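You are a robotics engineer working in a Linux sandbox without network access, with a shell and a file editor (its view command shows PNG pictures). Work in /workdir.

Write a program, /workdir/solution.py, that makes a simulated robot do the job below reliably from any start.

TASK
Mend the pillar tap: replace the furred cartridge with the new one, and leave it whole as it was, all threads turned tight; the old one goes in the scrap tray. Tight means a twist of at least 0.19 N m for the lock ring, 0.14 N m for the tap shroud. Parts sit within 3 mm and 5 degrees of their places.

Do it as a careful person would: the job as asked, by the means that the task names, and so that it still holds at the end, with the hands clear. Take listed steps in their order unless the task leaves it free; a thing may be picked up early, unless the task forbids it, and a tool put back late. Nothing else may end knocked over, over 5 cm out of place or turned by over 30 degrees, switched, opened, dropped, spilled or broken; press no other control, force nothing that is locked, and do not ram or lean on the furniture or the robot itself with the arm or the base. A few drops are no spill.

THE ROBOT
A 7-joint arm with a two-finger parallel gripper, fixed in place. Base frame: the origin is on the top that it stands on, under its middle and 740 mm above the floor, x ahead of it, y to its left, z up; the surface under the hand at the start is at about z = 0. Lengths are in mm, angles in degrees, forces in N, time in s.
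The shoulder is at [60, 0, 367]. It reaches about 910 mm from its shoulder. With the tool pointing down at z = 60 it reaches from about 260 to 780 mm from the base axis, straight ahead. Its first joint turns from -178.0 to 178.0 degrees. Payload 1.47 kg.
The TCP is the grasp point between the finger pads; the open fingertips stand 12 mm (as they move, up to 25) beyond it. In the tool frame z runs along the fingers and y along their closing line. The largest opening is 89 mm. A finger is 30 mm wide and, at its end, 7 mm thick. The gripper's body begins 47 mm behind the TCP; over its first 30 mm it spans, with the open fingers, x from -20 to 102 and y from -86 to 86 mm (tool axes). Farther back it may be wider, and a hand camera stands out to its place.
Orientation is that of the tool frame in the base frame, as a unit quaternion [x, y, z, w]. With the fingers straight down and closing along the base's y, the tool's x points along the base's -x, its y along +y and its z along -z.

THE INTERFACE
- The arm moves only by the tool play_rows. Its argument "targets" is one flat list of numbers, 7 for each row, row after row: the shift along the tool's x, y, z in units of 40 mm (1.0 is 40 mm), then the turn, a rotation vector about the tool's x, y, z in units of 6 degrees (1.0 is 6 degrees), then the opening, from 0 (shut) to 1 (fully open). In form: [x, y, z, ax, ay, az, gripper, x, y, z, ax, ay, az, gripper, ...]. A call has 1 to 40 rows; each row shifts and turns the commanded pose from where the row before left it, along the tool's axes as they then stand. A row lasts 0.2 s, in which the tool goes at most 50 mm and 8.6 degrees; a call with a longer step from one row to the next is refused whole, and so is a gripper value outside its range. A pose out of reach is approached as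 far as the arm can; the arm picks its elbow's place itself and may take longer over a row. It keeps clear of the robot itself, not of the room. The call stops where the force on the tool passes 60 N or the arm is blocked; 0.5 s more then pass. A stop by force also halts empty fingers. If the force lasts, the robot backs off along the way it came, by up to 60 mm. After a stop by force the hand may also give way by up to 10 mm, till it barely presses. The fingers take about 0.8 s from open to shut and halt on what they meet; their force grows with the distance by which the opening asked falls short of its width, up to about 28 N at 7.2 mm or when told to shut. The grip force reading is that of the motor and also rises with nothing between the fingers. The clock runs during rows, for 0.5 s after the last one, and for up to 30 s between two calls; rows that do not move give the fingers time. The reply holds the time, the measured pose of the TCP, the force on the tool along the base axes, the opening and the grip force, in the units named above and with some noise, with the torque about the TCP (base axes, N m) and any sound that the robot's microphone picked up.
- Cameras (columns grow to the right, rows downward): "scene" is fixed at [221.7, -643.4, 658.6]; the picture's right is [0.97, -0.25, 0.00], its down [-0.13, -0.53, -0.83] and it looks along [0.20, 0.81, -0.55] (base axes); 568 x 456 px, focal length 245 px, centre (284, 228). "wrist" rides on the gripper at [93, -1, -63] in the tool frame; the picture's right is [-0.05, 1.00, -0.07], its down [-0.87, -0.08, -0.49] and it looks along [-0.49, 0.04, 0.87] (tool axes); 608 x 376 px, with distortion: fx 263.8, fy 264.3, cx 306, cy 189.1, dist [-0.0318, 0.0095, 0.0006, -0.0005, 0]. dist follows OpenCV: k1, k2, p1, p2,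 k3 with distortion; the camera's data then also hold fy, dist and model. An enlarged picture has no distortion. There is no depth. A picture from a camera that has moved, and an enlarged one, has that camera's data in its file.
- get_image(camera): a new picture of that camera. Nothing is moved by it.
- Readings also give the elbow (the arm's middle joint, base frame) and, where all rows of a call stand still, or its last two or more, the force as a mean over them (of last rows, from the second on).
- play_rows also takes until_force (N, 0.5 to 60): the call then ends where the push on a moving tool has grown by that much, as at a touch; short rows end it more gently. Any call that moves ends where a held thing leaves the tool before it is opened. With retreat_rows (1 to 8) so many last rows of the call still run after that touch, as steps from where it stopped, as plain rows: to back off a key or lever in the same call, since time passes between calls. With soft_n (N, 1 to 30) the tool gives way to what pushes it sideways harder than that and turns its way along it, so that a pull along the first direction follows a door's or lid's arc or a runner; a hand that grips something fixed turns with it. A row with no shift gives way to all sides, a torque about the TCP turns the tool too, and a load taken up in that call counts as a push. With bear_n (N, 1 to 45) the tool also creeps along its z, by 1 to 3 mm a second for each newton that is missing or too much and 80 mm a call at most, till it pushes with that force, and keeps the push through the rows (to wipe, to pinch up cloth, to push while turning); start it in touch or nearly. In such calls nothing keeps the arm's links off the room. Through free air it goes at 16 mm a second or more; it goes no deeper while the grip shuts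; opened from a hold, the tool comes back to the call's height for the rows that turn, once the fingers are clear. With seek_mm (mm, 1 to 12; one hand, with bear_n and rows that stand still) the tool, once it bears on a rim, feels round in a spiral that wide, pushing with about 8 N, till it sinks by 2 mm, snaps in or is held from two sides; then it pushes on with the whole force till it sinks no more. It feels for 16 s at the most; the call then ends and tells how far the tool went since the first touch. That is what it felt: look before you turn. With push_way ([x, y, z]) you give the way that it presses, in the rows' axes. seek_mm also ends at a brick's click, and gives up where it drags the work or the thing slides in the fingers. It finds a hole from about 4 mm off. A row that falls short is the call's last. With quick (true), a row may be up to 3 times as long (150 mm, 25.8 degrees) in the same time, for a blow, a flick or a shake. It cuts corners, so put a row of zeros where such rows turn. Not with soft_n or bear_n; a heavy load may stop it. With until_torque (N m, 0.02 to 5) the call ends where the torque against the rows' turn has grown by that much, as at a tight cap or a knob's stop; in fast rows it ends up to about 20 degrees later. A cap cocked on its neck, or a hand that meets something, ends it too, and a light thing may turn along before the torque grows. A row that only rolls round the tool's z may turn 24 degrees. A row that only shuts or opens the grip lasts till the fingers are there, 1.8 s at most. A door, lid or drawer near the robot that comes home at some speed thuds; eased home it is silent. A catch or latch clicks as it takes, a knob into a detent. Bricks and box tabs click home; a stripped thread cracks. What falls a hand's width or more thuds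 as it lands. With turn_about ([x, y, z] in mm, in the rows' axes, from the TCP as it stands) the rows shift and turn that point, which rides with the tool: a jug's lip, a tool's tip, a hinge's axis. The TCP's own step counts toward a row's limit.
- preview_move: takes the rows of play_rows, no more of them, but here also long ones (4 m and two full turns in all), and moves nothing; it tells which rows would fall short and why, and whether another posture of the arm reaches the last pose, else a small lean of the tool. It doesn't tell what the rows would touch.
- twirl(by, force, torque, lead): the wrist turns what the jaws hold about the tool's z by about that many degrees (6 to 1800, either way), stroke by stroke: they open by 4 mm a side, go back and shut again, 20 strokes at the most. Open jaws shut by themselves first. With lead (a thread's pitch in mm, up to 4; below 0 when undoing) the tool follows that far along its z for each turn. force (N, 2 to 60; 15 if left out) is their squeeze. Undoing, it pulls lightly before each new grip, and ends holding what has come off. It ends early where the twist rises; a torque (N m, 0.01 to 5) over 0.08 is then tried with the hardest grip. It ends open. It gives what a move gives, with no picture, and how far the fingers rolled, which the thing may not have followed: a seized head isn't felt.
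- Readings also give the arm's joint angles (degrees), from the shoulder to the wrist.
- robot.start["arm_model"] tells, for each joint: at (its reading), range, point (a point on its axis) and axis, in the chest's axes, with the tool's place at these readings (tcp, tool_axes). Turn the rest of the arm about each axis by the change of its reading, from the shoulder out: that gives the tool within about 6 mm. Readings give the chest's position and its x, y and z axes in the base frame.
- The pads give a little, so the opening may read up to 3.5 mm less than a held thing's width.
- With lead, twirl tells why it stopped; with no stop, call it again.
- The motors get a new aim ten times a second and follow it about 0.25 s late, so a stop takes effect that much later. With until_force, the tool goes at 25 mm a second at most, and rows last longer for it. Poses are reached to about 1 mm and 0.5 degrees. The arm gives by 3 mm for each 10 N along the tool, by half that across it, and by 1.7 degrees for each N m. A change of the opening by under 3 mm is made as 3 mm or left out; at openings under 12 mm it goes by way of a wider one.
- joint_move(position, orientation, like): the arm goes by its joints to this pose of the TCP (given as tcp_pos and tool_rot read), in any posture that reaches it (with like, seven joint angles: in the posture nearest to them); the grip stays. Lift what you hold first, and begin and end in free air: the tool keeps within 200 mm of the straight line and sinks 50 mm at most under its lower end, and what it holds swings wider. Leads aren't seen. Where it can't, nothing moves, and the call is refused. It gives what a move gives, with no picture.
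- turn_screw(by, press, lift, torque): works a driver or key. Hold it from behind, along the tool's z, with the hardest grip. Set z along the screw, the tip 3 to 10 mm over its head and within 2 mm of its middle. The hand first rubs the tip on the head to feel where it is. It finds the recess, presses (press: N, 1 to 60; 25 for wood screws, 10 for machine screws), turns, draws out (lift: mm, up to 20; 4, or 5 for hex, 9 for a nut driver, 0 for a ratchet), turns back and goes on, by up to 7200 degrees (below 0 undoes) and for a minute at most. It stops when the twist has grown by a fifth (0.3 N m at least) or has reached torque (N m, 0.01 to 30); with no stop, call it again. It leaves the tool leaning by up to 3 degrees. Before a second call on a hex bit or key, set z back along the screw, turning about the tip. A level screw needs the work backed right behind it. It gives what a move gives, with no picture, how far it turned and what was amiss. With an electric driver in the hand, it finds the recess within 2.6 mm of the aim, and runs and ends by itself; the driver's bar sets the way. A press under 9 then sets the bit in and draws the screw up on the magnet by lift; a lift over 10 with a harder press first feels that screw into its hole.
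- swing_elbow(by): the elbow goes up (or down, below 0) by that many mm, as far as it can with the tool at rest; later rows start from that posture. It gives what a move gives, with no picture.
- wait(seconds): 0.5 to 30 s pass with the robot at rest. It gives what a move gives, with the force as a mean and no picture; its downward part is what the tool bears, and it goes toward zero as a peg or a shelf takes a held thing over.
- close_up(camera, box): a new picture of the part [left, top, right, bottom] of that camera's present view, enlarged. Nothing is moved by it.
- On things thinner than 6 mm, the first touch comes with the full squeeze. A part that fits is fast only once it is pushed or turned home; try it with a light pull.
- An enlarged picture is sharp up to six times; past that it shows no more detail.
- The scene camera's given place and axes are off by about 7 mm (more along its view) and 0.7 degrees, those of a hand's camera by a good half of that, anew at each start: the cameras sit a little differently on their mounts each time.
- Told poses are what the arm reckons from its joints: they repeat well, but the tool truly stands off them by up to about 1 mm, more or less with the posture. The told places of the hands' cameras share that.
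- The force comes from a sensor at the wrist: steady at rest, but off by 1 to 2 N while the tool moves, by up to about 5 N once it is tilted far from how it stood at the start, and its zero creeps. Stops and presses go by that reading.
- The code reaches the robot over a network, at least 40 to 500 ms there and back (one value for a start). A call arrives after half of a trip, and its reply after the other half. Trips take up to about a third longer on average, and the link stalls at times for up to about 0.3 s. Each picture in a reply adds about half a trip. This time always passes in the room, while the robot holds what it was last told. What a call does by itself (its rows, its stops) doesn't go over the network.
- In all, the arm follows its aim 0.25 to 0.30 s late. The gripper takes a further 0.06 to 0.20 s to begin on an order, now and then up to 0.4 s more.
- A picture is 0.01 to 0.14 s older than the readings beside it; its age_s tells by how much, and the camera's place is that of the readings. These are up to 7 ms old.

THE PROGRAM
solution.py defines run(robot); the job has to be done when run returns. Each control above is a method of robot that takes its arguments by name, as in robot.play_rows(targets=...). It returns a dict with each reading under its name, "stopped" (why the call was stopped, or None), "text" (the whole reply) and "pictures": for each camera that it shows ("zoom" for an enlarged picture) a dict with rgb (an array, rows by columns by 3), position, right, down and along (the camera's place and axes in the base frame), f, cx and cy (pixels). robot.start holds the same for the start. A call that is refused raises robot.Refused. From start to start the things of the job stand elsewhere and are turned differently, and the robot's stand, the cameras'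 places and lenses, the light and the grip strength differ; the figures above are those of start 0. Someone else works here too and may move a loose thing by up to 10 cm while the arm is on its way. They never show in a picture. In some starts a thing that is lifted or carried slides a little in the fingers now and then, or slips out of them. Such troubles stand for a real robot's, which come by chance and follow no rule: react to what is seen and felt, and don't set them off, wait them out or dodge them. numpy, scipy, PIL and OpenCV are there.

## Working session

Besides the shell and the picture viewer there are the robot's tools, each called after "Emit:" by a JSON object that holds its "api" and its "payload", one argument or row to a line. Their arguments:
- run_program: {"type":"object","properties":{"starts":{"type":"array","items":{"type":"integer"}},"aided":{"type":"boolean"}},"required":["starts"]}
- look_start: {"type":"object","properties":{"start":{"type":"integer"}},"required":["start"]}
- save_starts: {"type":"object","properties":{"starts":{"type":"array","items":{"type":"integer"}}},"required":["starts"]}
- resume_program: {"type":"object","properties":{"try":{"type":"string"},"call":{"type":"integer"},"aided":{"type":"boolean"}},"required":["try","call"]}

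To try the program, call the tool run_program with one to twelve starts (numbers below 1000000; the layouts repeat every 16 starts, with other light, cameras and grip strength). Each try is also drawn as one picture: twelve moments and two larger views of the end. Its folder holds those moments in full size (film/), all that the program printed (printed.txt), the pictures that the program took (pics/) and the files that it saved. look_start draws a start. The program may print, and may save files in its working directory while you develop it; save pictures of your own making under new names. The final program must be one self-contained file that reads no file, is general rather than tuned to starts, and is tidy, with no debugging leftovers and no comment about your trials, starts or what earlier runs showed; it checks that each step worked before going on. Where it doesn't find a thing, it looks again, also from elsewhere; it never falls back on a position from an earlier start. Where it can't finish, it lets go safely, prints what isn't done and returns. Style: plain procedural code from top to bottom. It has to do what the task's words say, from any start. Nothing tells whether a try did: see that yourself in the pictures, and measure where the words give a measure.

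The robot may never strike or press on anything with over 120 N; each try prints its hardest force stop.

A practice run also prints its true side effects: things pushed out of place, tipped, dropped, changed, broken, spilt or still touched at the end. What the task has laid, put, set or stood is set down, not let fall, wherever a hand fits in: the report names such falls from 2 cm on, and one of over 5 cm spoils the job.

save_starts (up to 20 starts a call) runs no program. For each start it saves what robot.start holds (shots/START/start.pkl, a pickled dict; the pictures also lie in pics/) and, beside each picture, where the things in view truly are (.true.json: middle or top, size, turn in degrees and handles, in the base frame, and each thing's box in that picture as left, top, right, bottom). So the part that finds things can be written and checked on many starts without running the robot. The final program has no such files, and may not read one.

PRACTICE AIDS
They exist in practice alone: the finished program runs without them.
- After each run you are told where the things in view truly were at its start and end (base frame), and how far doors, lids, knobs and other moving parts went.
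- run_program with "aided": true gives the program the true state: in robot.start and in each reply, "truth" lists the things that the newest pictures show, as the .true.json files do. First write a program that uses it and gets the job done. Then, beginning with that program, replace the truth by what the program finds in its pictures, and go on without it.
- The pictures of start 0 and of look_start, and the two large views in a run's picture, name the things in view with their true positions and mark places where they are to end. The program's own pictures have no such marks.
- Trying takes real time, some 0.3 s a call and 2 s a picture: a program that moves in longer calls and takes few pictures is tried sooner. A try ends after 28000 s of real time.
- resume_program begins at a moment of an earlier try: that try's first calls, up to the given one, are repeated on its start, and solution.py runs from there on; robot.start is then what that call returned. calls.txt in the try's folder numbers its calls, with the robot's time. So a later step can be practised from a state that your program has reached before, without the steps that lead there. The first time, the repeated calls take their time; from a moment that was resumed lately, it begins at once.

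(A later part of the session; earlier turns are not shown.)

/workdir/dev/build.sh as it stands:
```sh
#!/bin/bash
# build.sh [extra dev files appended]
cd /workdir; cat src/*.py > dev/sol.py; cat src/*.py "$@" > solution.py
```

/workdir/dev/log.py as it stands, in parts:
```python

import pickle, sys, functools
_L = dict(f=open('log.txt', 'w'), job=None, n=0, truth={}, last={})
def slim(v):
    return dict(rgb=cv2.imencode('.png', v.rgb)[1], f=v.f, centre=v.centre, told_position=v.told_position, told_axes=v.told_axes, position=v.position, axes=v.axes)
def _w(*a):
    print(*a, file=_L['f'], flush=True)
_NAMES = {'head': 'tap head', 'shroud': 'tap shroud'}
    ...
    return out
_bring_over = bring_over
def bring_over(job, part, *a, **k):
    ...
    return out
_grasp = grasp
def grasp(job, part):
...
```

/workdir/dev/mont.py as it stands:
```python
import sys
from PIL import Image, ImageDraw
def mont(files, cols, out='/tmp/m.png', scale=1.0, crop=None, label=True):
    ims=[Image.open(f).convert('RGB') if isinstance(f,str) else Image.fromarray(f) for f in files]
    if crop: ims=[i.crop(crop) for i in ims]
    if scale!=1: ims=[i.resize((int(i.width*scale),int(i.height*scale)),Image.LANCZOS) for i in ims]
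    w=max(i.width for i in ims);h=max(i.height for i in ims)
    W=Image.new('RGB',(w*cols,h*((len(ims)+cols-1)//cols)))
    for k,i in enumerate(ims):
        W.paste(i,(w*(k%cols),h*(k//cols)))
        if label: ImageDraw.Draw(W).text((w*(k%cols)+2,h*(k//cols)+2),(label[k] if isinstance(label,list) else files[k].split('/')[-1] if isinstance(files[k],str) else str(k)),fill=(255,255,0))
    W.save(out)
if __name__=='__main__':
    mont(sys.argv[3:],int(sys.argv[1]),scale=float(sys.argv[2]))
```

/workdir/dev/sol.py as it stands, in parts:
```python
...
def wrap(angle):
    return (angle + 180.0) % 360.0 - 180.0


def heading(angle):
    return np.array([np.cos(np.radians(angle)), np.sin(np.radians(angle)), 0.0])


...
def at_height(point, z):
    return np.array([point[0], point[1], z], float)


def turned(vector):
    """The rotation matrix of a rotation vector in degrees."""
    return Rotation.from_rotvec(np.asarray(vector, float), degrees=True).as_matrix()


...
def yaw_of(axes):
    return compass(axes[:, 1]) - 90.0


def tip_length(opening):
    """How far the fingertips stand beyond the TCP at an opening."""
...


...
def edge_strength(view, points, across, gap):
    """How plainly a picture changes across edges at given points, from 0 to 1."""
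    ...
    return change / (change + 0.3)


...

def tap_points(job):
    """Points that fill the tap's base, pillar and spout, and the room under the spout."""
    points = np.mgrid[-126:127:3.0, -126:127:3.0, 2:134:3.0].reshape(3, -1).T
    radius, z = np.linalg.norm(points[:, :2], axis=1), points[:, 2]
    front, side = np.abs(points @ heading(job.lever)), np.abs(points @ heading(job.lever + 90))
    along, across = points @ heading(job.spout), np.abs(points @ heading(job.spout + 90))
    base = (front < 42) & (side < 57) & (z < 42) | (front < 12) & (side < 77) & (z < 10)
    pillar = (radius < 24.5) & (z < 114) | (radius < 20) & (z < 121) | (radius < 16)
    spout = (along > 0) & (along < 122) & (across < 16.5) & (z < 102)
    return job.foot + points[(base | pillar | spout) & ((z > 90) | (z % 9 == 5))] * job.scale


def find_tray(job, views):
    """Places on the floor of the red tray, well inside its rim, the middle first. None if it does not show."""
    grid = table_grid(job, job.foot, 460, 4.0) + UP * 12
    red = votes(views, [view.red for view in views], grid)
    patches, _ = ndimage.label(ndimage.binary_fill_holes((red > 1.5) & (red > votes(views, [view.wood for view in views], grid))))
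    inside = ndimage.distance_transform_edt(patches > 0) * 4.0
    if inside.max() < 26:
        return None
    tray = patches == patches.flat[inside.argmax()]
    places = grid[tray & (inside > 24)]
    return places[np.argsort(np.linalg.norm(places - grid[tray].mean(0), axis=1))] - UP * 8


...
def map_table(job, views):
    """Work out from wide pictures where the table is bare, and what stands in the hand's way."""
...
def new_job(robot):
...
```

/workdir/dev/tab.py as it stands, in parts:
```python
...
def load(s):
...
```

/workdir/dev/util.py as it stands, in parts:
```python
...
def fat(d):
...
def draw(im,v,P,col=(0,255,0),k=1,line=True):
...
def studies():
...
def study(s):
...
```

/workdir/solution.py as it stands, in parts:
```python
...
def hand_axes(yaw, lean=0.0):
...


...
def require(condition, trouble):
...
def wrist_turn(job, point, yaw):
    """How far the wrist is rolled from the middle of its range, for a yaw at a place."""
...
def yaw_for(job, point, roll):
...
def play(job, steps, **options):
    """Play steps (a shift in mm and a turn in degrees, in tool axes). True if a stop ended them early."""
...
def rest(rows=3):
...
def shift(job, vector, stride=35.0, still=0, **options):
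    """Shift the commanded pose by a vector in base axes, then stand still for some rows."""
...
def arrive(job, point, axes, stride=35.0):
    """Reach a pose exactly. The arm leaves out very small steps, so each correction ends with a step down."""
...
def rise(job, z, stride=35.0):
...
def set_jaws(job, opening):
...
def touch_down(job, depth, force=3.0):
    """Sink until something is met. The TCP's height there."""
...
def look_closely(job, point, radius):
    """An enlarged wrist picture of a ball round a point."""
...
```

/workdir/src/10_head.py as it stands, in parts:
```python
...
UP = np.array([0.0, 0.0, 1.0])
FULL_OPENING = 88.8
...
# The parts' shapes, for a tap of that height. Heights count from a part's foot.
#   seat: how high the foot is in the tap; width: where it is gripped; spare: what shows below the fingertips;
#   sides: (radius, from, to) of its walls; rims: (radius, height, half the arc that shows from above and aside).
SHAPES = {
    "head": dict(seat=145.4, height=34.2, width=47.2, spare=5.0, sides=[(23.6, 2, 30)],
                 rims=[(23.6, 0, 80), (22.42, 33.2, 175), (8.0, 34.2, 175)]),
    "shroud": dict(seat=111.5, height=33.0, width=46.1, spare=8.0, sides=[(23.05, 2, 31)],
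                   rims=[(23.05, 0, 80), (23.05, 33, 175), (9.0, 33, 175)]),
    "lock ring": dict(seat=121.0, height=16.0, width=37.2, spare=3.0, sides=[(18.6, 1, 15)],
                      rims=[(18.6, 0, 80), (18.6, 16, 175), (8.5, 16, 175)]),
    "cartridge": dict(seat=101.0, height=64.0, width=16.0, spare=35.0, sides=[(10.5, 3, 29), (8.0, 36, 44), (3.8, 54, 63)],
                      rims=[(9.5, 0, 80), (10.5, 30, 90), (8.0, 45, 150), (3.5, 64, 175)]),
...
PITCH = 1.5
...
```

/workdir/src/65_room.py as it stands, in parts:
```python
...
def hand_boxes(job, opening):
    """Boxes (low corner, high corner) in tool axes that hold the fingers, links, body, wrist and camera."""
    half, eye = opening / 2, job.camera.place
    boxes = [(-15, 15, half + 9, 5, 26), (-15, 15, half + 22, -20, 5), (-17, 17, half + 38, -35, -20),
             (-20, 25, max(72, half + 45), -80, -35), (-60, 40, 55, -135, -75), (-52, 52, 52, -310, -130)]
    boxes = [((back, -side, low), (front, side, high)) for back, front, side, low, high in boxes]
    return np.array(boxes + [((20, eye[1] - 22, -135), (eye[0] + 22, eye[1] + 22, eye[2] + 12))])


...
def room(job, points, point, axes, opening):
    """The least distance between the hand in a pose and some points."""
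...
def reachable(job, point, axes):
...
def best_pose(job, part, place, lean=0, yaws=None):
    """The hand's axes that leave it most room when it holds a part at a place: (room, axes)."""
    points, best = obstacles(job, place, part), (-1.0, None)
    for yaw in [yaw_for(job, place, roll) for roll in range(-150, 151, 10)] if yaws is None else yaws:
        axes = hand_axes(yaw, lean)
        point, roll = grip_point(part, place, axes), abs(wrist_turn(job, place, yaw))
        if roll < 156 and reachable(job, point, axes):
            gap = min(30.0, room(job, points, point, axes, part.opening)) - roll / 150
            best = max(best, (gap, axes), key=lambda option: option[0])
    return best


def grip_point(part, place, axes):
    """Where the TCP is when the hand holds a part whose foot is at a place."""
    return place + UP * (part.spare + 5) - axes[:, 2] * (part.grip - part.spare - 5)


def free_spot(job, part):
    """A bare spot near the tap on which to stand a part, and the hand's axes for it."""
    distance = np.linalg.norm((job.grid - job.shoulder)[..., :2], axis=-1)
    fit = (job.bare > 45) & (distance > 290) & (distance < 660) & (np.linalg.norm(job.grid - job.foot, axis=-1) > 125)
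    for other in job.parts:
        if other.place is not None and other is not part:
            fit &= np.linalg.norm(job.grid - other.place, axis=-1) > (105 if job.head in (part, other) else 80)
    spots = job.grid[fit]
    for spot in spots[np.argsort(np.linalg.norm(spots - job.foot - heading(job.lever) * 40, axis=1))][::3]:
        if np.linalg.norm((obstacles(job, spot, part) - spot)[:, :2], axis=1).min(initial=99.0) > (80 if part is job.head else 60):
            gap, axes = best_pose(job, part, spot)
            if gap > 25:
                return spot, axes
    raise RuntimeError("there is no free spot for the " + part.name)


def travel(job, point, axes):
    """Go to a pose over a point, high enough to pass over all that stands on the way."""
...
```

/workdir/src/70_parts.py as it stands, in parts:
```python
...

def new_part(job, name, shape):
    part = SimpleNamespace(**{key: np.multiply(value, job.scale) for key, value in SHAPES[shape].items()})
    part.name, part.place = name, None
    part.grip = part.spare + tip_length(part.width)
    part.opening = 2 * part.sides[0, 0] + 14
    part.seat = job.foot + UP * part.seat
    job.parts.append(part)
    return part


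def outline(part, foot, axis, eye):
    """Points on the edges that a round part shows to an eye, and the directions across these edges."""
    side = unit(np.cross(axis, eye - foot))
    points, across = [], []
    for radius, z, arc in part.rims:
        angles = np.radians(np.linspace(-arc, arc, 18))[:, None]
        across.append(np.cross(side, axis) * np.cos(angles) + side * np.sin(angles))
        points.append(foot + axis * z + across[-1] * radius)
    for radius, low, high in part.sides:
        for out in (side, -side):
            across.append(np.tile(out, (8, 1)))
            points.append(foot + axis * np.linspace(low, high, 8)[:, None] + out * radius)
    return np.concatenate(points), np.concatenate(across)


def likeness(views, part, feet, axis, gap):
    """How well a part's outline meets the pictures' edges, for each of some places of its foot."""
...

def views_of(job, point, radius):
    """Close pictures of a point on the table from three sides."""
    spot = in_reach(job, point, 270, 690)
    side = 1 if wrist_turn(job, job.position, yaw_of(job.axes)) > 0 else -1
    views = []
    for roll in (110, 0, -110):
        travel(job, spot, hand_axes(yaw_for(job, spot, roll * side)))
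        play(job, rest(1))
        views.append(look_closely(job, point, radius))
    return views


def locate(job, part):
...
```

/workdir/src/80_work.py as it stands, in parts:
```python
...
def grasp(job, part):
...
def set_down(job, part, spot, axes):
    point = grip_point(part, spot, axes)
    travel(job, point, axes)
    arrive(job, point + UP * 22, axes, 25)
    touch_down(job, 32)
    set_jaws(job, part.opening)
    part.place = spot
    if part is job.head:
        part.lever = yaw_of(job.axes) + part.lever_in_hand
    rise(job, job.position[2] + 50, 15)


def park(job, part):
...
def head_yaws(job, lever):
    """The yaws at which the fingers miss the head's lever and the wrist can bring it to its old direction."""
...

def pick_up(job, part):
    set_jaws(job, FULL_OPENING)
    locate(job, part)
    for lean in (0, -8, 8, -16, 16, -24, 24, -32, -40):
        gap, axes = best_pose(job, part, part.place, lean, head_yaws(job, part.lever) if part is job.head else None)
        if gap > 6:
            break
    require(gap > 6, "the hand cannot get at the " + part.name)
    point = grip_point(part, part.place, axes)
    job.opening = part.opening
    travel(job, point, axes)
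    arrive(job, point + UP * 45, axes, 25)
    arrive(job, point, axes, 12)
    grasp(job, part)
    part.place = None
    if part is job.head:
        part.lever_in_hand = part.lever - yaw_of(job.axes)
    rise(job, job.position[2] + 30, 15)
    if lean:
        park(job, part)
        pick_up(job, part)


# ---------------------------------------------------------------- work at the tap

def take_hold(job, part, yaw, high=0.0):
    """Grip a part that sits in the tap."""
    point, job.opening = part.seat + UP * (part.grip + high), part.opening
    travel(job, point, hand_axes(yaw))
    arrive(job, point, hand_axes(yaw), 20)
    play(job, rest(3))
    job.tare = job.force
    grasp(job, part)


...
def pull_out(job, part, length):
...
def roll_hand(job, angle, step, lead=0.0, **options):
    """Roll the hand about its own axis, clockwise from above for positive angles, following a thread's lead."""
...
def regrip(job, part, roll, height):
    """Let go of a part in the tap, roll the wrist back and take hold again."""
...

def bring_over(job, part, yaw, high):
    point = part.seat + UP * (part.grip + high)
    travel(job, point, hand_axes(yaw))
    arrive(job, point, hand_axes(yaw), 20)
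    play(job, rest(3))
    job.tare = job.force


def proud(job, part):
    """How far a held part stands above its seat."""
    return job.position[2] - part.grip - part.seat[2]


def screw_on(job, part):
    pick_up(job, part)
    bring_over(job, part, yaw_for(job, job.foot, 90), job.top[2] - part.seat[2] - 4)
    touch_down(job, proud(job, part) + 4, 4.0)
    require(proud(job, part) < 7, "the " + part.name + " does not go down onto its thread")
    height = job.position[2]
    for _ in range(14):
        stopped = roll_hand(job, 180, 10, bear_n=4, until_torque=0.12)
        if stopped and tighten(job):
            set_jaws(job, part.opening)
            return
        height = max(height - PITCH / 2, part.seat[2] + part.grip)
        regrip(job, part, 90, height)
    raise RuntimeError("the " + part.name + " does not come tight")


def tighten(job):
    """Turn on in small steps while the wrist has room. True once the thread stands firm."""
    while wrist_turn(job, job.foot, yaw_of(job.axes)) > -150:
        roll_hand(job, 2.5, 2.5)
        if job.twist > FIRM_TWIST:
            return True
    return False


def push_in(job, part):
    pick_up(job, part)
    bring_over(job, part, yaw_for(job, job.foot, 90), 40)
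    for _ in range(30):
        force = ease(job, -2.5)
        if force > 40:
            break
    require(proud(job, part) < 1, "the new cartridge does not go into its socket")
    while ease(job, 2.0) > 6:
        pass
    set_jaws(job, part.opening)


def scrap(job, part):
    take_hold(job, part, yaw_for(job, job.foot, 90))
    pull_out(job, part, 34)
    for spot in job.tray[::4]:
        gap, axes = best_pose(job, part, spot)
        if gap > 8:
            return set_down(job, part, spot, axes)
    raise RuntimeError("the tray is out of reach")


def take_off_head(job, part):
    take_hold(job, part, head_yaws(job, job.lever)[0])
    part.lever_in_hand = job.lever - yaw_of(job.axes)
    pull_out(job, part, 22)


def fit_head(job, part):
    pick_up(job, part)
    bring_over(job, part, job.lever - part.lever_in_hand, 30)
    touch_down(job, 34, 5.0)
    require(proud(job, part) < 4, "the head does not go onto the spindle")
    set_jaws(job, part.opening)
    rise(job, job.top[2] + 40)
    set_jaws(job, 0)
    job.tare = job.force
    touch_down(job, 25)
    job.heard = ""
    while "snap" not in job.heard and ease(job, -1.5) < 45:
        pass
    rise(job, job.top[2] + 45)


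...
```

View /tmp/m.png

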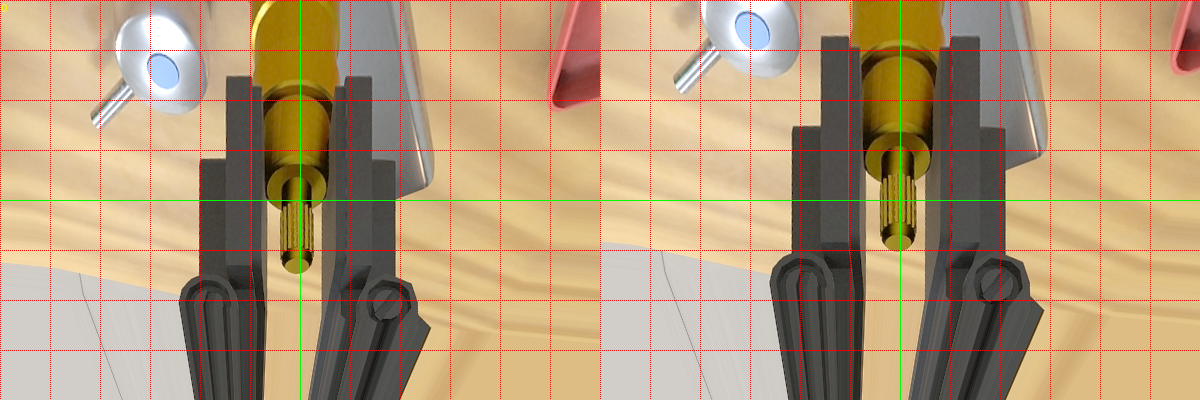

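```bash
cd /workdir && python - <<'E'
p='src/65_room.py'; s=open(p).read()
s=s.replace('''(-15, 15, half + 9, 5, 26), (-15, 15, half + 22, -20, 5), (-17, 17, half + 38, -35, -20),
             (-20, 25, max(72, half + 45), -80, -35),''','''(-15, 15, half + 8, 8, 26), (-15, 15, half + 14, -14, 8), (-16, 16, half + 32, -30, -14),
             (-16, 16, half + 52, -47, -30), (-22, 26, max(72, half + 45), -80, -47),''').replace("-80, -47), (-60, 40, 55, -135, -75), (-52","-80, -47), (-60, 40, 55, -135, -75),\n             (-52")
open(p,'w').write(s)
p='src/70_parts.py'; s=open(p).read()
s=s.replace('''def views_of''','''def fit_held(job, view, part):
    """How a part lies in the fingers: its shift along the tool's x and z, its tilt about the closing line, its likeness."""
    pivot = part.spare + 5
    best = (0.0, 0.0, 0.0, 0.0)
    for reach, step, tilts, gap in ((9, 1.0, np.arange(-15, 16, 3), 1.0), (1.5, 0.25, np.arange(-2.5, 3, 0.5), 0.5)):
        offsets = np.mgrid[-reach:reach + 0.1:step, -reach:reach + 0.1:step].reshape(2, -1).T + best[1:3]
        options = []
        for tilt in tilts + best[3]:
            axis = job.axes @ turned([0, tilt, 0]) @ -UP
            feet = job.position + (offsets + [0, part.grip - pivot]) @ job.axes[:, ::2].T - axis * pivot
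            scores = likeness([view], part, feet, axis, gap)
            options.append((scores.max(), *offsets[scores.argmax()], tilt))
        best = max(options)
    return SimpleNamespace(likeness=best[0], aside=best[1], slid=best[2], tilt=best[3])


def views_of''')
open(p,'w').write(s)
E
dev/build.sh; cat > dev/t.py <<'E'
from util import *
from tab import load
def mkjob(st):
    dot,close,wide=study(st); T=load(st); h=T['tap head']
    s=(h['foot_top_z'][1]-T['new cartridge']['foot_top_z'][0])/179.6
    job=new_job(SimpleNamespace(start=pickle.load(open(f'shots/{st}/start.pkl','rb'))))
    job.top,job.scale,job.foot=dot,s,dot-UP*179.6*s
    job.lever=h['yaw']-90; job.spout=job.lever+50
    job.cruise = job.foot[2] + 235
    job.tap, job.parts, job.head = tap_points(job), [], None
    map_table(job,wide)
    p=new_part(job,'c','cartridge'); p.place=at_height(T['new cartridge']['centre'],job.foot[2])
    return job,p
for st in studies():
    job,p=mkjob(st)
    out=[]
    for lean in (0,-8,8,-16,16,-24,24,-32,-40):
        g,a=best_pose(job,p,p.place,lean); out.append('%d:%.1f'%(lean,g))
    print(st,*out,'tray',[round(best_pose(job,p,t)[0]) for t in job.tray[::50]])
E
python dev/t.py; cat > dev/held.py <<'E'
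from util import *
ims=[]
for fn in sys.argv[1:]:
    d=pickle.load(open(fn,'rb')); v=fat(d['view'])
    job=SimpleNamespace(position=d['position'],axes=d['axes'],scale=d['scale'],foot=d['foot'],parts=[])
    p=new_part(job,d['name'],'cartridge' if 'cart' in d['name'] else d['name'])
    r=fit_held(job,v,p); t=d['truth']
    tr=((np.array(t['centre'])-job.position)@job.axes-[0,0,p.grip-p.height/2]).round(1) if t else None
    print(fn[5:],d['name'],'%.2f aside %.1f slid %.1f tilt %.1f'%(r.likeness,r.aside,r.slid,r.tilt),'true',tr,t.get('tilt'))
    axis=job.axes@turned([0,r.tilt,0])@-UP; pv=p.spare+5
    foot=job.position+job.axes@[r.aside,0,r.slid+p.grip-pv]-axis*pv
    im=v.rgb.copy(); draw(im,v,outline(p,foot,axis,v.position)[0],line=False); ims.append(im[:,130:480])
mont(ims[:15],min(5,len(ims)),scale=.9)
E
python dev/held.py runs/024_start0/hand*.pkl
```

```text
0 0:29.3 -8:19.7 8:29.3 -16:27.3 16:29.5 -24:30.0 24:29.7 -32:29.6 -40:29.5 tray [30, 23, 20, 19, 19]
1 0:20.9 -8:19.0 8:23.5 -16:24.0 16:24.6 -24:24.9 24:25.6 -32:26.5 -40:27.4 tray [30, 23, 22, 19, 20, 19]
2 0:30.0 -8:29.9 8:30.0 -16:29.2 16:30.0 -24:29.2 24:30.0 -32:29.1 -40:29.1 tray [22, 20, 19, 20, 19]
4 0:0.0 -8:0.0 8:0.0 -16:0.0 16:0.0 -24:0.0 24:0.0 -32:0.0 -40:1.2 tray [29, 22, 22, 21, 18, 18]
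5 0:1.4 -8:3.7 8:2.0 -16:0.0 16:0.0 -24:0.0 24:0.0 -32:0.0 -40:0.0 tray [30, 27, 24, 22, 21, 20, 20]
6 0:29.3 -8:27.1 8:29.0 -16:27.4 16:28.8 -24:28.0 24:29.3 -32:27.9 -40:26.9 tray [26, 19, 19, 19, 19]
7 0:0.3 -8:0.3 8:0.3 -16:0.0 16:0.0 -24:-0.1 24:0.0 -32:-0.3 -40:-0.3 tray [25, 19, 20, 18, 17, 17]
8 0:27.5 -8:24.2 8:26.8 -16:23.7 16:26.3 -24:25.9 24:24.5 -32:22.6 -40:23.5 tray [27, 23, 19, -1, -1]
11 0:10.6 -8:6.2 8:17.7 -16:10.4 16:18.7 -24:17.5 24:20.7 -32:20.1 -40:20.2 tray [-1, -1, -1, -1, -1, -1, -1, -1]
12 0:-1.0 -8:-1.0 8:-1.0 -16:29.9 16:29.1 -24:29.9 24:29.1 -32:29.9 -40:29.9 tray [28, 21, 19, 18, 18, 18]
13 0:30.0 -8:30.0 8:30.0 -16:30.0 16:30.0 -24:29.9 24:30.0 -32:29.8 -40:29.4 tray [30, 22, 23, 20, 18]
19 0:22.1 -8:23.2 8:29.3 -16:29.9 16:29.5 -24:29.2 24:29.6 -32:29.4 -40:29.3 tray [-1, -1, -1, -1, -1, 17]
25 0:21.5 -8:15.3 8:19.8 -16:18.2 16:17.3 -24:16.4 24:18.4 -32:19.6 -40:19.7 tray [25, -1, -1, 17, -1, 16, 16]
36 0:0.0 -8:0.0 8:0.0 -16:0.0 16:0.0 -24:0.0 24:0.0 -32:0.0 -40:1.2 tray [29, 22, 19, 18, 18]
42 0:22.5 -8:29.3 8:29.5 -16:29.6 16:29.3 -24:29.6 24:29.2 -32:29.7 -40:29.7 tray [-1, -1, -1, -1, -1, -1, -1]
46 0:29.3 -8:29.8 8:29.3 -16:29.7 16:29.1 -24:29.7 24:29.1 -32:29.8 -40:29.8 tray [28, 22, 20, 19, 18, 19]
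47 0:6.3 -8:9.1 8:7.9 -16:7.0 16:6.5 -24:5.4 24:6.2 -32:6.0 -40:7.4 tray [20, 20, 22, 19, 19, 19]
024_start0/hand0232.pkl new cartridge 0.77 aside -8.8 slid 7.0 tilt 4.0 true [-0.2  0.5 -0.7] 1
024_start0/hand0292.pkl lock ring 0.73 aside -3.8 slid 7.8 tilt -2.0 true [-0.3 -0.   3.8] 1
```

View /tmp/m.png

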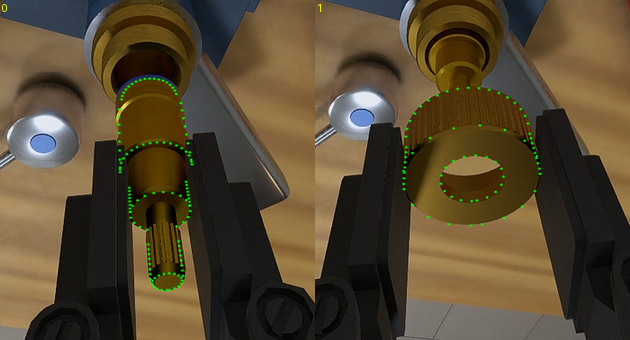

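```bash
cd /workdir && sed -n '/^def mkjob/,/return job,p/p' dev/t.py > /tmp/mk.py && (echo "from tab import load"; cat /tmp/mk.py) >> dev/util.py; cat > dev/t.py <<'E'
from util import *
ims=[]
for st in (0,47,13):
    job,p=mkjob(st); dot,close,wide=study(st); s=job.scale
    f,sd=heading(job.lever),heading(job.lever+90)
    def line(A,B,n): 
        P=job.foot+np.linspace(A,B,20)*s
        return np.mean([edge_strength(v,P,n,1.0).mean() for v in close+wide])
    for nm,n,t,L in (('front',f,sd,45),('back',-f,sd,45),('left',sd,f,30),('right',-sd,f,30)):
        r=sorted(((round(line(n*d-t*L+UP*z,n*d+t*L+UP*z,n),2),d,z) for d in range(30,66) for z in range(14,56,2)),reverse=True)
        print(st,nm,[(float(a),b,c) for a,b,c in r[:2]],end=' ')
    n,t=heading(job.spout),heading(job.spout+90)
    print('tip',max((round(float(line(n*d-t*10+UP*z,n*d+t*10+UP*z,n)),2),d,z) for d in range(100,135) for z in range(80,110,2)))
    for v in (close[0],close[2],close[6],close[8]):
        im=v.rgb.copy()
        for z in (0,42): draw(im,v,job.foot+s*np.array([f*a*42+sd*b*57+UP*z for a,b in ((1,1),(1,-1),(-1,-1),(-1,1),(1,1))]))
        draw(im,v,job.foot+s*np.array([n*a+t*b*16.5+UP*102 for a,b in ((0,1),(122,1),(122,-1),(0,-1))]),(255,0,255))
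        ims.append(im)
mont(ims[:8],4,scale=.7)
E
python dev/t.py
```

```text
0 front [(0.28999999165534973, 46, 18), (0.28999999165534973, 46, 16)] 0 back [(0.4000000059604645, 41, 42), (0.38999998569488525, 46, 32)] 0 left [(0.3199999928474426, 61, 44), (0.3199999928474426, 61, 42)] 0 right [(0.3700000047683716, 60, 44), (0.36000001430511475, 61, 42)] tip (0.39, 126, 96)
47 front [(0.23999999463558197, 41, 42), (0.23999999463558197, 41, 40)] 47 back [(0.4000000059604645, 41, 44), (0.4000000059604645, 41, 42)] 47 left [(0.33000001311302185, 61, 44), (0.33000001311302185, 61, 42)] 47 right [(0.33000001311302185, 60, 42), (0.3199999928474426, 61, 40)] tip (0.46, 126, 96)
13 front [(0.28999999165534973, 48, 18), (0.28999999165534973, 48, 16)] 13 back [(0.4000000059604645, 43, 40), (0.4000000059604645, 43, 38)] 13 left [(0.36000001430511475, 61, 44), (0.36000001430511475, 61, 42)] 13 right [(0.3799999952316284, 61, 44), (0.3700000047683716, 61, 42)] tip (0.47, 127, 94)
```

View /tmp/m.png

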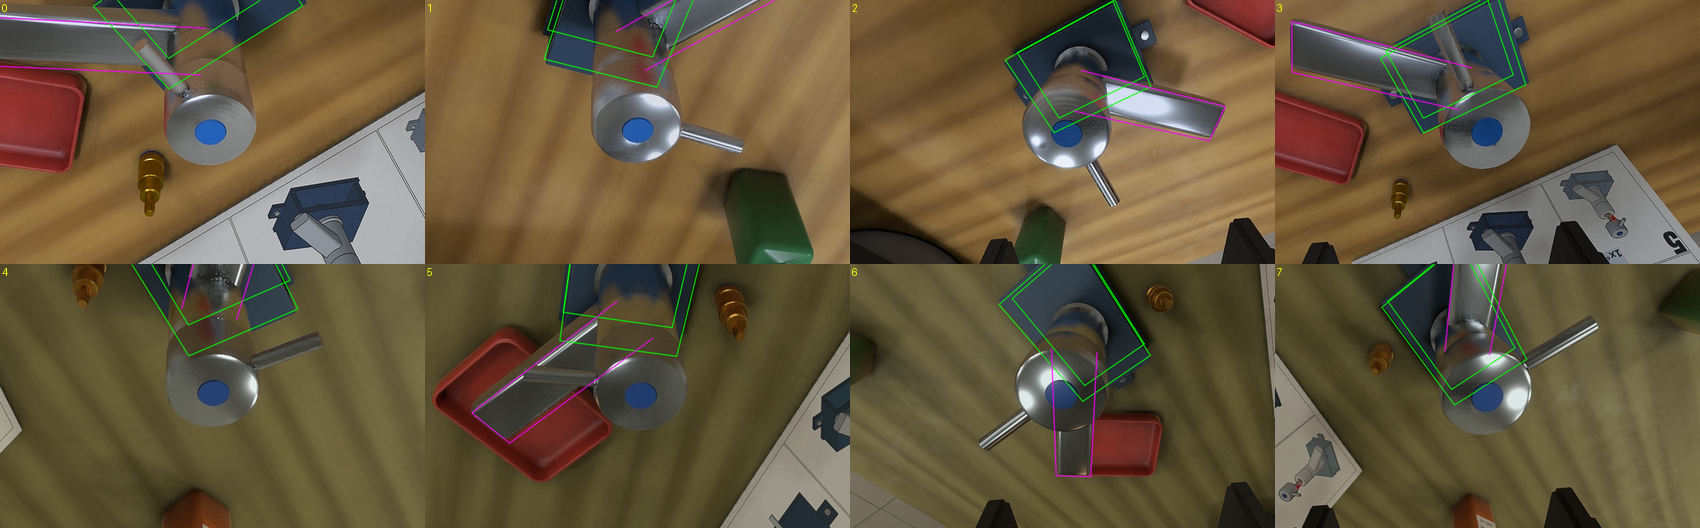

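```bash
cd /workdir && python - <<'E'
p='src/60_map.py'; s=open(p).read()
a=s.index("def tap_points"); b=s.index("def find_tray")
s=s[:a]+'''def tap_points(job):
    """Points on the outside of the stripped tap's base, pillar and spout; the room under the spout counts as solid."""
    points = np.moveaxis(np.mgrid[-132:133:2.0, -132:133:2.0, 1:132:2.0], 0, -1)
    radius, z = np.linalg.norm(points[..., :2], axis=-1), points[..., 2]
    front, side = np.abs(points @ heading(job.lever)), np.abs(points @ heading(job.lever + 90))
    along, across = points @ heading(job.spout), np.abs(points @ heading(job.spout + 90))
    base = (front < 42) & (side < 62) & (z < 44) | (front < 48) & (side < 80) & (z < 10)
    pillar = (radius < 24) & (z < 112) | (radius < 20) & (z < 121) | (radius < 16)
    solid = base | pillar | (along > 0) & (along < 128) & (across < 16.5) & (z < 102)
    return job.foot + points[solid & ~ndimage.binary_erosion(solid) & ((z > 98) | (z % 6 == 1))] * job.scale


'''+s[b:]
open(p,'w').write(s)
E
dev/build.sh; cat > dev/t.py <<'E'
from util import *
import sol,time
for st in (4,5,7,11,47):
    job,p=mkjob(st); print(len(job.tap),len(job.clutter))
    for spare,op,w in ((35,28,16),(53,20,7.6)):
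      p.spare=spare*job.scale; p.opening=op; p.grip=p.spare+tip_length(w)
      out=[]; t0=time.time()
      for lean in (0,-8,8,-16,16,-24,24,-32,-40):
        g,a=best_pose(job,p,p.place,lean); out.append('%d:%.1f(%d)'%(lean,g,wrap(yaw_of(a)-job.lever)))
      print(st,spare,*out,round(time.time()-t0,1))
E
python dev/t.py
```

```text
11328 8189
4 35 0:0.0(75) -8:0.0(75) 8:0.0(75) -16:0.0(75) 16:0.0(75) -24:0.0(75) 24:0.0(75) -32:0.0(75) -40:0.4(-34) 0.7
4 53 0:0.0(75) -8:0.0(75) 8:0.0(75) -16:0.8(-44) 16:1.2(135) -24:0.4(-44) 24:0.8(135) -32:0.0(75) -40:1.8(-44) 0.7
11374 11179
5 35 0:1.7(-21) -8:2.9(-161) 8:2.0(-21) -16:0.0(-71) 16:3.2(-91) -24:0.0(-71) 24:2.1(-91) -32:0.0(-71) -40:0.0(-71) 0.8
5 53 0:10.6(-21) -8:12.4(-161) 8:12.3(-81) -16:11.2(138) 16:13.3(-51) -24:6.2(78) 24:13.6(-51) -32:5.9(78) -40:5.7(68) 0.8
11025 12536
7 35 0:0.0(-77) -8:0.0(-77) 8:0.0(-77) -16:0.0(-77) 16:0.0(-77) -24:-0.1(-87) 24:0.0(-77) -32:-0.3(-117) -40:-0.3(-117) 0.7
7 53 0:9.0(-87) -8:10.4(-177) 8:10.4(-7) -16:12.0(-177) 16:10.3(32) -24:12.1(-157) 24:10.9(32) -32:8.4(-127) -40:7.6(-127) 0.8
11175 8509
11 35 0:10.6(-173) -8:7.0(66) 8:17.1(-153) -16:10.4(56) 16:18.1(-133) -24:16.9(56) 24:19.5(-133) -32:19.3(46) -40:19.3(46) 0.8
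11 53 0:18.0(-173) -8:10.3(56) 8:19.4(-163) -16:14.3(-53) 16:22.6(-143) -24:20.8(46) 24:24.2(-133) -32:24.3(56) -40:27.1(56) 0.9
11414 7968
47 35 0:6.0(124) -8:9.9(-145) 8:7.7(34) -16:9.0(-135) 16:9.5(44) -24:9.0(-125) 24:9.6(54) -32:9.0(-125) -40:9.5(-125) 0.8
47 53 0:15.5(124) -8:15.9(-145) 8:11.0(34) -16:15.3(-135) 16:17.2(44) -24:13.3(-125) 24:15.5(44) -32:14.8(-125) -40:15.1(-115) 0.8
```

```bash
cd /workdir && python - <<'E'
p='src/65_room.py'; s=open(p).read()
s=s.replace('''        point, roll = grip_point(part, place, axes), abs(wrist_turn(job, place, yaw))
        if roll < 156 and reachable(job, point, axes):
            gap = min(30.0, room(job, points, point, axes, part.opening)) - roll / 150
''','''        point, roll = grip_point(part, place, axes), wrist_turn(job, place, yaw)
        if abs(roll) < 156 and reachable(job, point, axes):
            gap = min(30.0, room(job, points, point, axes, part.opening)) - abs(roll - WORKING_ROLL) / 200
''').replace("(-1.0, None)","(-9.0, None)")
s=s.replace("- axes[:, 2] * (part.grip - part.spare - 5)","- axes @ [part.aside, 0, part.grip - part.spare - 5]")
open(p,'w').write(s)

p='src/70_parts.py'; s=open(p).read()
a=s.index("def new_part"); b=s.index("def outline")
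s=s[:a]+'''def new_part(job, name, shape):
    part = SimpleNamespace(**{key: np.multiply(value, job.scale) for key, value in SHAPES[shape].items()})
    part.name, part.place, part.seat = name, None, job.foot + UP * part.seat
    use_hold(part, part.holds[0])
    job.parts.append(part)
    return part


def use_hold(part, hold):
    part.width, part.spare, part.aside = hold
    part.grip, part.opening = part.spare + tip_length(part.width), part.width + 13


'''+s[b:]
a=s.index("def fit_held"); b=s.index("def views_of")
s=s[:a]+'''def fit_held(job, view, part):
    """How a part lies in the fingers: its likeness, how far it has slid out, and its tilt about their closing line."""
    pivot, slides, options = part.spare + 5, np.arange(-4, 14, 0.25), []
    for tilt in np.arange(-20, 20.1, 0.5):
        axis = job.axes @ turned([0, tilt, 0]) @ -UP
        feet = job.position + job.axes[:, 2] * (slides[:, None] + part.grip - pivot) - axis * pivot
        scores = likeness([view], part, feet, axis, 0.7)
        options.append((scores.max() - 0.002 * abs(tilt), slides[scores.argmax()], tilt))
    return max(options)


'''+s[b:]
s=s.replace('''    side = 1 if wrist_turn(job, job.position, yaw_of(job.axes)) > 0 else -1
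    views = []
    for roll in (110, 0, -110):
        travel(job, spot, hand_axes(yaw_for(job, spot, roll * side)))''','''    views = []
    for roll in (-110, 0, 110):
        travel(job, spot, hand_axes(yaw_for(job, spot, roll)))''')
open(p,'w').write(s)

p='src/10_head.py'; s=open(p).read()
s=s.replace("width=47.2, spare=5.0,","holds=[(47.2, 5, 0)],").replace("width=46.1, spare=8.0,","holds=[(46.1, 5, 0)],").replace("width=37.2, spare=3.0,","holds=[(36.8, 2.5, 0)],")
s=s.replace("width=16.0, spare=35.0, sides","holds=[(16, 34.5, 0), (7.6, 51, 0), (7.6, 51, 7), (7.6, 51, -7)],\n                      sides")
s=s.replace("#   seat: how high the foot is in the tap; width: where it is gripped; spare: what shows below the fingertips;","#   seat: how high the foot is in the tap; holds: (width, height of the fingertips, offset from their middle), best first;")
s+="WORKING_ROLL = 90\n"
open(p,'w').write(s)

p='src/80_work.py'; s=open(p).read()
a=s.index("def pick_up"); b=s.index("# ---------------------------------------------------------------- work at the tap")
s=s[:a]+'''def choose_hold(job, part):
    """Choose how to take a standing part: by its best hold and upright where there is room. Gives the hand's axes."""
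    for least in (8, 4):
        for lean in LEANS:
            for hold in part.holds:
                use_hold(part, hold)
                gap, axes = best_pose(job, part, part.place, lean, head_yaws(job, part.lever) if part is job.head else None)
                if gap > least:
                    part.lean = lean
                    return axes
    raise RuntimeError("the hand cannot get at the " + part.name)


def pick_up(job, part):
    set_jaws(job, FULL_OPENING)
    locate(job, part)
    axes = choose_hold(job, part)
    point = grip_point(part, part.place, axes)
    job.opening = part.opening
    travel(job, point, axes)
    arrive(job, point + UP * 45, axes, 25)
    arrive(job, point, axes, 12)
    grasp(job, part)
    part.place = None
    if part is job.head:
        part.lever_in_hand = part.lever - yaw_of(job.axes)
    rise(job, job.position[2] + 30, 15)
    if part.lean or part.spare != part.holds[0, 1]:
        park(job, part)
        pick_up(job, part)


'''+s[b:]
s=s.replace('''def take_hold(job, part, yaw, high=0.0):
    """Grip a part that sits in the tap."""
    point, job.opening = part.seat + UP * (part.grip + high), part.opening
    travel(job, point, hand_axes(yaw))
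    arrive(job, point, hand_axes(yaw), 20)''','''def take_hold(job, part, yaw, lean=0):
    """Grip a part that sits in the tap."""
    axes, part.lean, job.opening = hand_axes(yaw, lean), lean, part.opening
    point = grip_point(part, part.seat, axes)
    travel(job, point, axes)
    arrive(job, point, axes, 20)''')
a=s.index("def bring_over"); b=s.index("def tighten")
s=s[:a]+'''def bring_over(job, part, yaw, high):
    """Carry a part to some height over its seat, and see how it lies in the fingers by then."""
    point = part.seat + UP * (part.grip + high)
    travel(job, point, hand_axes(yaw))
    arrive(job, point, hand_axes(yaw), 20)
    play(job, rest(3))
    job.tare = job.force
    _, part.slid, tilt = fit_held(job, look_closely(job, job.position - UP * (part.grip - part.height / 2), 45), part)


def proud(job, part):
    """How far a held part stands above its seat."""
    return job.position[2] - part.grip - part.slid - part.seat[2]


def lower_on(job, part, allowance):
    """Lower a held part until it rests within an allowance of its seat, feeling for the way where it catches."""
    for _ in range(4):
        touch_down(job, proud(job, part) + 6, 4.0)
        if proud(job, part) < allowance:
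            return
        play(job, rest(10), bear_n=6, seek_mm=3)
        shift(job, UP * 2)
    raise RuntimeError("the " + part.name + " does not go down into its place")


def screw_on(job, part):
    pick_up(job, part)
    bring_over(job, part, yaw_for(job, job.foot, WORKING_ROLL), job.top[2] - part.seat[2])
    lower_on(job, part, 7.5)
    height = job.position[2] - part.slid
    for _ in range(14):
        stopped = roll_hand(job, 180, 10, bear_n=4, until_torque=0.12)
        if stopped and tighten(job):
            set_jaws(job, part.opening)
            return
        height = max(height - PITCH / 2, part.seat[2] + part.grip)
        regrip(job, part, WORKING_ROLL, height)
    raise RuntimeError("the " + part.name + " does not come tight")


'''+s[b:]
a=s.index("def scrap"); b=s.index("def take_off_head")
s=s[:a]+'''def tray_pose(job, part, leans):
    """A spot in the tray at which the hand can stand a part, the hand's axes there and its lean."""
    for lean in leans:
        for spot in job.tray[::6]:
            gap, axes = best_pose(job, part, spot, lean)
            if gap > 8:
                return spot, axes, lean
    raise RuntimeError("the tray is out of reach")


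def scrap(job, part):
    spot, axes, lean = tray_pose(job, part, LEANS)
    take_hold(job, part, yaw_for(job, job.foot, wrist_turn(job, spot, yaw_of(axes))), lean)
    pull_out(job, part, 34)
    set_down(job, part, spot, axes)


'''+s[b:]
s=s.replace('''    touch_down(job, 34, 5.0)
    require(proud(job, part) < 4, "the head does not go onto the spindle")
''','''    lower_on(job, part, 4.0)
''').replace("part.lever_in_hand, 30)","part.lever_in_hand, 34)").replace("yaw_for(job, job.foot, 90), 40)","yaw_for(job, job.foot, WORKING_ROLL), 44)")
s=s.replace("rise(job, job.position[2] + 50, 15)","rise(job, job.cruise, 25)")
s=s.replace("    set_jaws(job, FULL_OPENING)\n    locate","    rise(job, job.cruise, 25)\n    job.opening = FULL_OPENING\n    locate")
open(p,'w').write(s)
p='src/65_room.py'; s=open(p).read()
s=s.replace("gap, axes = best_pose(job, part, spot)","gap, axes = best_pose(job, part, spot, part.lean)")
open(p,'w').write(s)
p='src/70_parts.py'; s=open(p).read()
s=s.replace("part.name, part.place, part.seat = name, None,","part.name, part.place, part.lean, part.seat = name, None, 0,")
open(p,'w').write(s)
p='src/10_head.py'; s=open(p).read()
s+="LEANS = (0, -8, 8, -16, 16, -24, 24, -32, -40)\n"
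open(p,'w').write(s)
p='dev/log.py'; s=open(p).read()
a=s.index("_bring_over = "); b=s.index("_grasp = ")
s=s[:a]+'''_fit_held = fit_held
def fit_held(job, v, part):
    out = _fit_held(job, v, part)
    _w('HELD', part.name, np.round(out, 2))
    pickle.dump(dict(view=slim(v), name=part.name, position=job.position, axes=job.axes, scale=job.scale, foot=job.foot, truth=_L['truth'].get(_NAMES.get(part.name, part.name), {})), open('hand%04d.pkl' % _L['n'], 'wb'))
    return out
'''+s[b:]
s=s.replace("import pickle, sys, functools","import pickle, sys, functools\nnp.set_printoptions(suppress=True)")
open(p,'w').write(s)
E
dev/build.sh dev/log.py; python -c "import ast;ast.parse(open('/workdir/solution.py').read())"
```

```text
(no output)
```

Emit:
{"api": "run_program", "payload": {
  "starts": [0,4,5,11,12,7],
  "aided": true
}}

```text
start 0: the program ran to its end; ended at 103 s after 65 calls; force stops 0; side effects: none; picture: runs/025_start0/film.png
truly, at the start (base frame, mm): new cartridge middle [614.0, 179.0, 32.0], turned -95.0 degrees; tap shroud middle [468.0, 89.0, 128.0], turned 137.0 degrees; tap head middle [465.0, 72.0, 162.0], turned -10.0 degrees; scrap tray top [652.0, 56.0, 4.0], turned 122.0 degrees; shampoo flask middle [277.0, -57.0, 60.0], turned -4.0 degrees; scrap tray middle [652.0, 56.0, 11.0], turned 122.0 degrees
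truly, at the end (base frame, mm): new cartridge middle [614.0, 179.0, 32.0], turned -95.0 degrees; tap shroud middle [468.0, 89.0, 128.0], turned 137.0 degrees; tap head middle [467.0, 72.0, 164.0], turned -4.0 degrees; scrap tray top [652.0, 56.0, 4.0], turned 122.0 degrees; scrap tray middle [652.0, 56.0, 11.0], turned 122.0 degrees; shampoo flask middle [277.0, -57.0, 60.0], turned -4.0 degrees; leaflet middle [571.0, 366.0, 132.0], turned -8.0 degrees; hand wash flask middle [182.0, 321.0, 60.0], turned 38.0 degrees
FAILED RuntimeError('the arm was stopped: stopped in row 1: the held thing left the tool; the commanded pose is now the measured one') ['park', 'set_down', 'travel', 'move', 'play', 'require'] 121
foot [468.7  89.    0.2] scale 1.001 lever -99.8

start 4: the program ran to its end; ended at 695 s after 385 calls; force stops 0; side effects: none; picture: runs/025_start4/film.png
truly, at the start (base frame, mm): new cartridge middle [70.0, 599.0, 31.0], turned -175.0 degrees; tap shroud middle [126.0, 639.0, 126.0], turned -76.0 degrees; tap head middle [109.0, 634.0, 160.0], turned -76.0 degrees; scrap tray top [126.0, 362.0, 3.0], turned -88.0 degrees; scrap tray middle [126.0, 362.0, 10.0], turned -88.0 degrees; leaflet middle [347.0, 608.0, 129.0], turned -74.0 degrees
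truly, at the end (base frame, mm): lock ring middle [126.0, 639.0, 127.0], turned -53.0 degrees; tap shroud middle [48.0, 487.0, 15.0], turned -107.0 degrees; tap head middle [-42.0, 647.0, 16.0], turned -83.0 degrees; furred cartridge middle [127.0, 358.0, 35.0], turned -80.0 degrees; scrap tray top [126.0, 363.0, 3.0], turned -88.0 degrees; scrap tray middle [126.0, 363.0, 10.0], turned -88.0 degrees; leaflet middle [347.0, 608.0, 129.0], turned -74.0 degrees
FAILED RuntimeError('the shroud is not in the fingers') ['screw_on', 'pick_up', 'grasp', 'grasp', 'require'] 121
foot [125.9 638.2  -1.9] scale 0.993 lever -165.8

start 5: the program ran to its end; ended at 1008 s after 510 calls; force stops 0; side effects: none; picture: runs/025_start5/film.png
truly, at the start (base frame, mm): new cartridge middle [333.0, 347.0, 24.0], turned 176.0 degrees; tap shroud middle [340.0, 269.0, 124.0], turned -150.0 degrees; tap head middle [350.0, 254.0, 159.0], turned 33.0 degrees; scrap tray top [529.0, 336.0, -5.0], turned -75.0 degrees; shampoo flask middle [298.0, 54.0, 51.0], turned 10.0 degrees
truly, at the end (base frame, mm): new cartridge middle [340.0, 269.0, 129.0], turned -151.0 degrees; tap shroud middle [340.0, 269.0, 123.0], turned 90.0 degrees; tap head middle [350.0, 254.0, 159.0], turned 32.0 degrees; furred cartridge middle [533.0, 337.0, 29.0], turned 25.0 degrees; scrap tray top [529.0, 337.0, -5.0], turned -75.0 degrees; shampoo flask middle [298.0, 54.0, 51.0], turned 10.0 degrees; leaflet middle [217.0, 502.0, 121.0], turned 43.0 degrees; scrap tray middle [529.0, 337.0, 4.0], turned -75.0 degrees; hand wash flask middle [41.0, 281.0, 51.0], turned 56.0 degrees
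foot [340.  269.7  -8.8] scale 1.033 lever -56.8

start 11: the program ran to its end; ended at 913 s after 414 calls; force stops 0; side effects: none; picture: runs/025_start11/film.png
truly, at the start (base frame, mm): new cartridge middle [615.0, -55.0, 33.0], turned 151.0 degrees; tap shroud middle [501.0, -100.0, 135.0], turned -12.0 degrees; tap head middle [498.0, -118.0, 172.0], turned -12.0 degrees; scrap tray top [779.0, -225.0, 3.0], turned -167.0 degrees; hand wash flask middle [270.0, 151.0, 59.0], turned 10.0 degrees
truly, at the end (base frame, mm): new cartridge middle [501.0, -100.0, 140.0], turned -37.0 degrees; lock ring middle [501.0, -100.0, 136.0], turned 120.0 degrees; tap shroud middle [501.0, -100.0, 135.0], turned 108.0 degrees; tap head middle [497.0, -118.0, 172.0], turned -12.0 degrees; furred cartridge middle [770.0, -216.0, 37.0], turned -17.0 degrees; scrap tray top [779.0, -225.0, 3.0], turned -167.0 degrees; leaflet middle [655.0, 88.0, 131.0], turned -12.0 degrees; shampoo flask middle [286.0, -312.0, 59.0], turned 20.0 degrees; hand wash flask middle [270.0, 151.0, 59.0], turned 10.0 degrees
foot [501.8 -99.7  -1.4] scale 1.067 lever -101.2

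start 12: the program ran to its end; ended at 952 s after 454 calls; force stops 0; side effects: none; picture: runs/025_start12/film.png
truly, at the start (base frame, mm): new cartridge middle [784.0, 215.0, 31.0], turned -107.0 degrees; tap shroud middle [499.0, 175.0, 124.0], turned -157.0 degrees; tap head middle [502.0, 158.0, 157.0], turned 12.0 degrees; scrap tray top [676.0, 237.0, 4.0], turned 121.0 degrees; shampoo flask middle [397.0, -16.0, 60.0], turned 2.0 degrees; hand wash flask middle [170.0, 301.0, 60.0], turned 22.0 degrees; leaflet middle [419.0, 461.0, 131.0], turned 8.0 degrees
truly, at the end (base frame, mm): new cartridge middle [499.0, 174.0, 129.0], turned 128.0 degrees; lock ring middle [499.0, 175.0, 125.0], turned 148.0 degrees; tap shroud middle [499.0, 175.0, 124.0], turned 114.0 degrees; tap head middle [502.0, 158.0, 157.0], turned 11.0 degrees; furred cartridge middle [679.0, 238.0, 35.0], turned 12.0 degrees; scrap tray top [676.0, 237.0, 4.0], turned 121.0 degrees; shampoo flask middle [397.0, -16.0, 60.0], turned 2.0 degrees; scrap tray middle [676.0, 237.0, 12.0], turned 121.0 degrees; leaflet middle [419.0, 461.0, 131.0], turned 8.0 degrees; hand wash flask middle [170.0, 301.0, 60.0], turned 22.0 degrees
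foot [499.3 175.   -0.5] scale 0.970 lever -78.2

start 7: the program ran to its end; ended at 538 s after 252 calls; force stops 0; side effects: the hand isn't clear of new cartridge; picture: runs/025_start7/film.png
truly, at the start (base frame, mm): new cartridge middle [391.0, 44.0, 29.0], turned 56.0 degrees; tap shroud middle [438.0, -16.0, 122.0], turned 36.0 degrees; tap head middle [436.0, -33.0, 156.0], turned -5.0 degrees; scrap tray top [574.0, 40.0, 2.0], turned -114.0 degrees; leaflet middle [544.0, 263.0, 134.0], turned -6.0 degrees; hand wash flask middle [228.0, 179.0, 58.0], turned 64.0 degrees; scrap tray middle [574.0, 40.0, 11.0], turned -114.0 degrees
truly, at the end (base frame, mm): new cartridge middle [328.0, 107.0, 30.0], turned 38.0 degrees; lock ring middle [608.0, -136.0, 6.0], turned 116.0 degrees; tap shroud middle [487.0, -196.0, 14.0], turned 164.0 degrees; tap head middle [385.0, -161.0, 15.0], turned 25.0 degrees; furred cartridge middle [578.0, 40.0, 34.0], turned 2.0 degrees; scrap tray top [574.0, 40.0, 2.0], turned -114.0 degrees; hand wash flask middle [228.0, 179.0, 58.0], turned 64.0 degrees; leaflet middle [544.0, 263.0, 134.0], turned -6.0 degrees; scrap tray middle [574.0, 40.0, 11.0], turned -114.0 degrees; shampoo flask middle [308.0, -258.0, 58.0], turned -31.0 degrees
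FAILED RuntimeError('the arm was stopped: stopped in row 2: the held thing left the tool; the commanded pose is now the measured one') ['push_in', 'pick_up', 'pick_up', 'rise', 'shift', 'play', 'require'] 121
foot [438.  -16.1  -2.1] scale 0.968 lever -95.0
```

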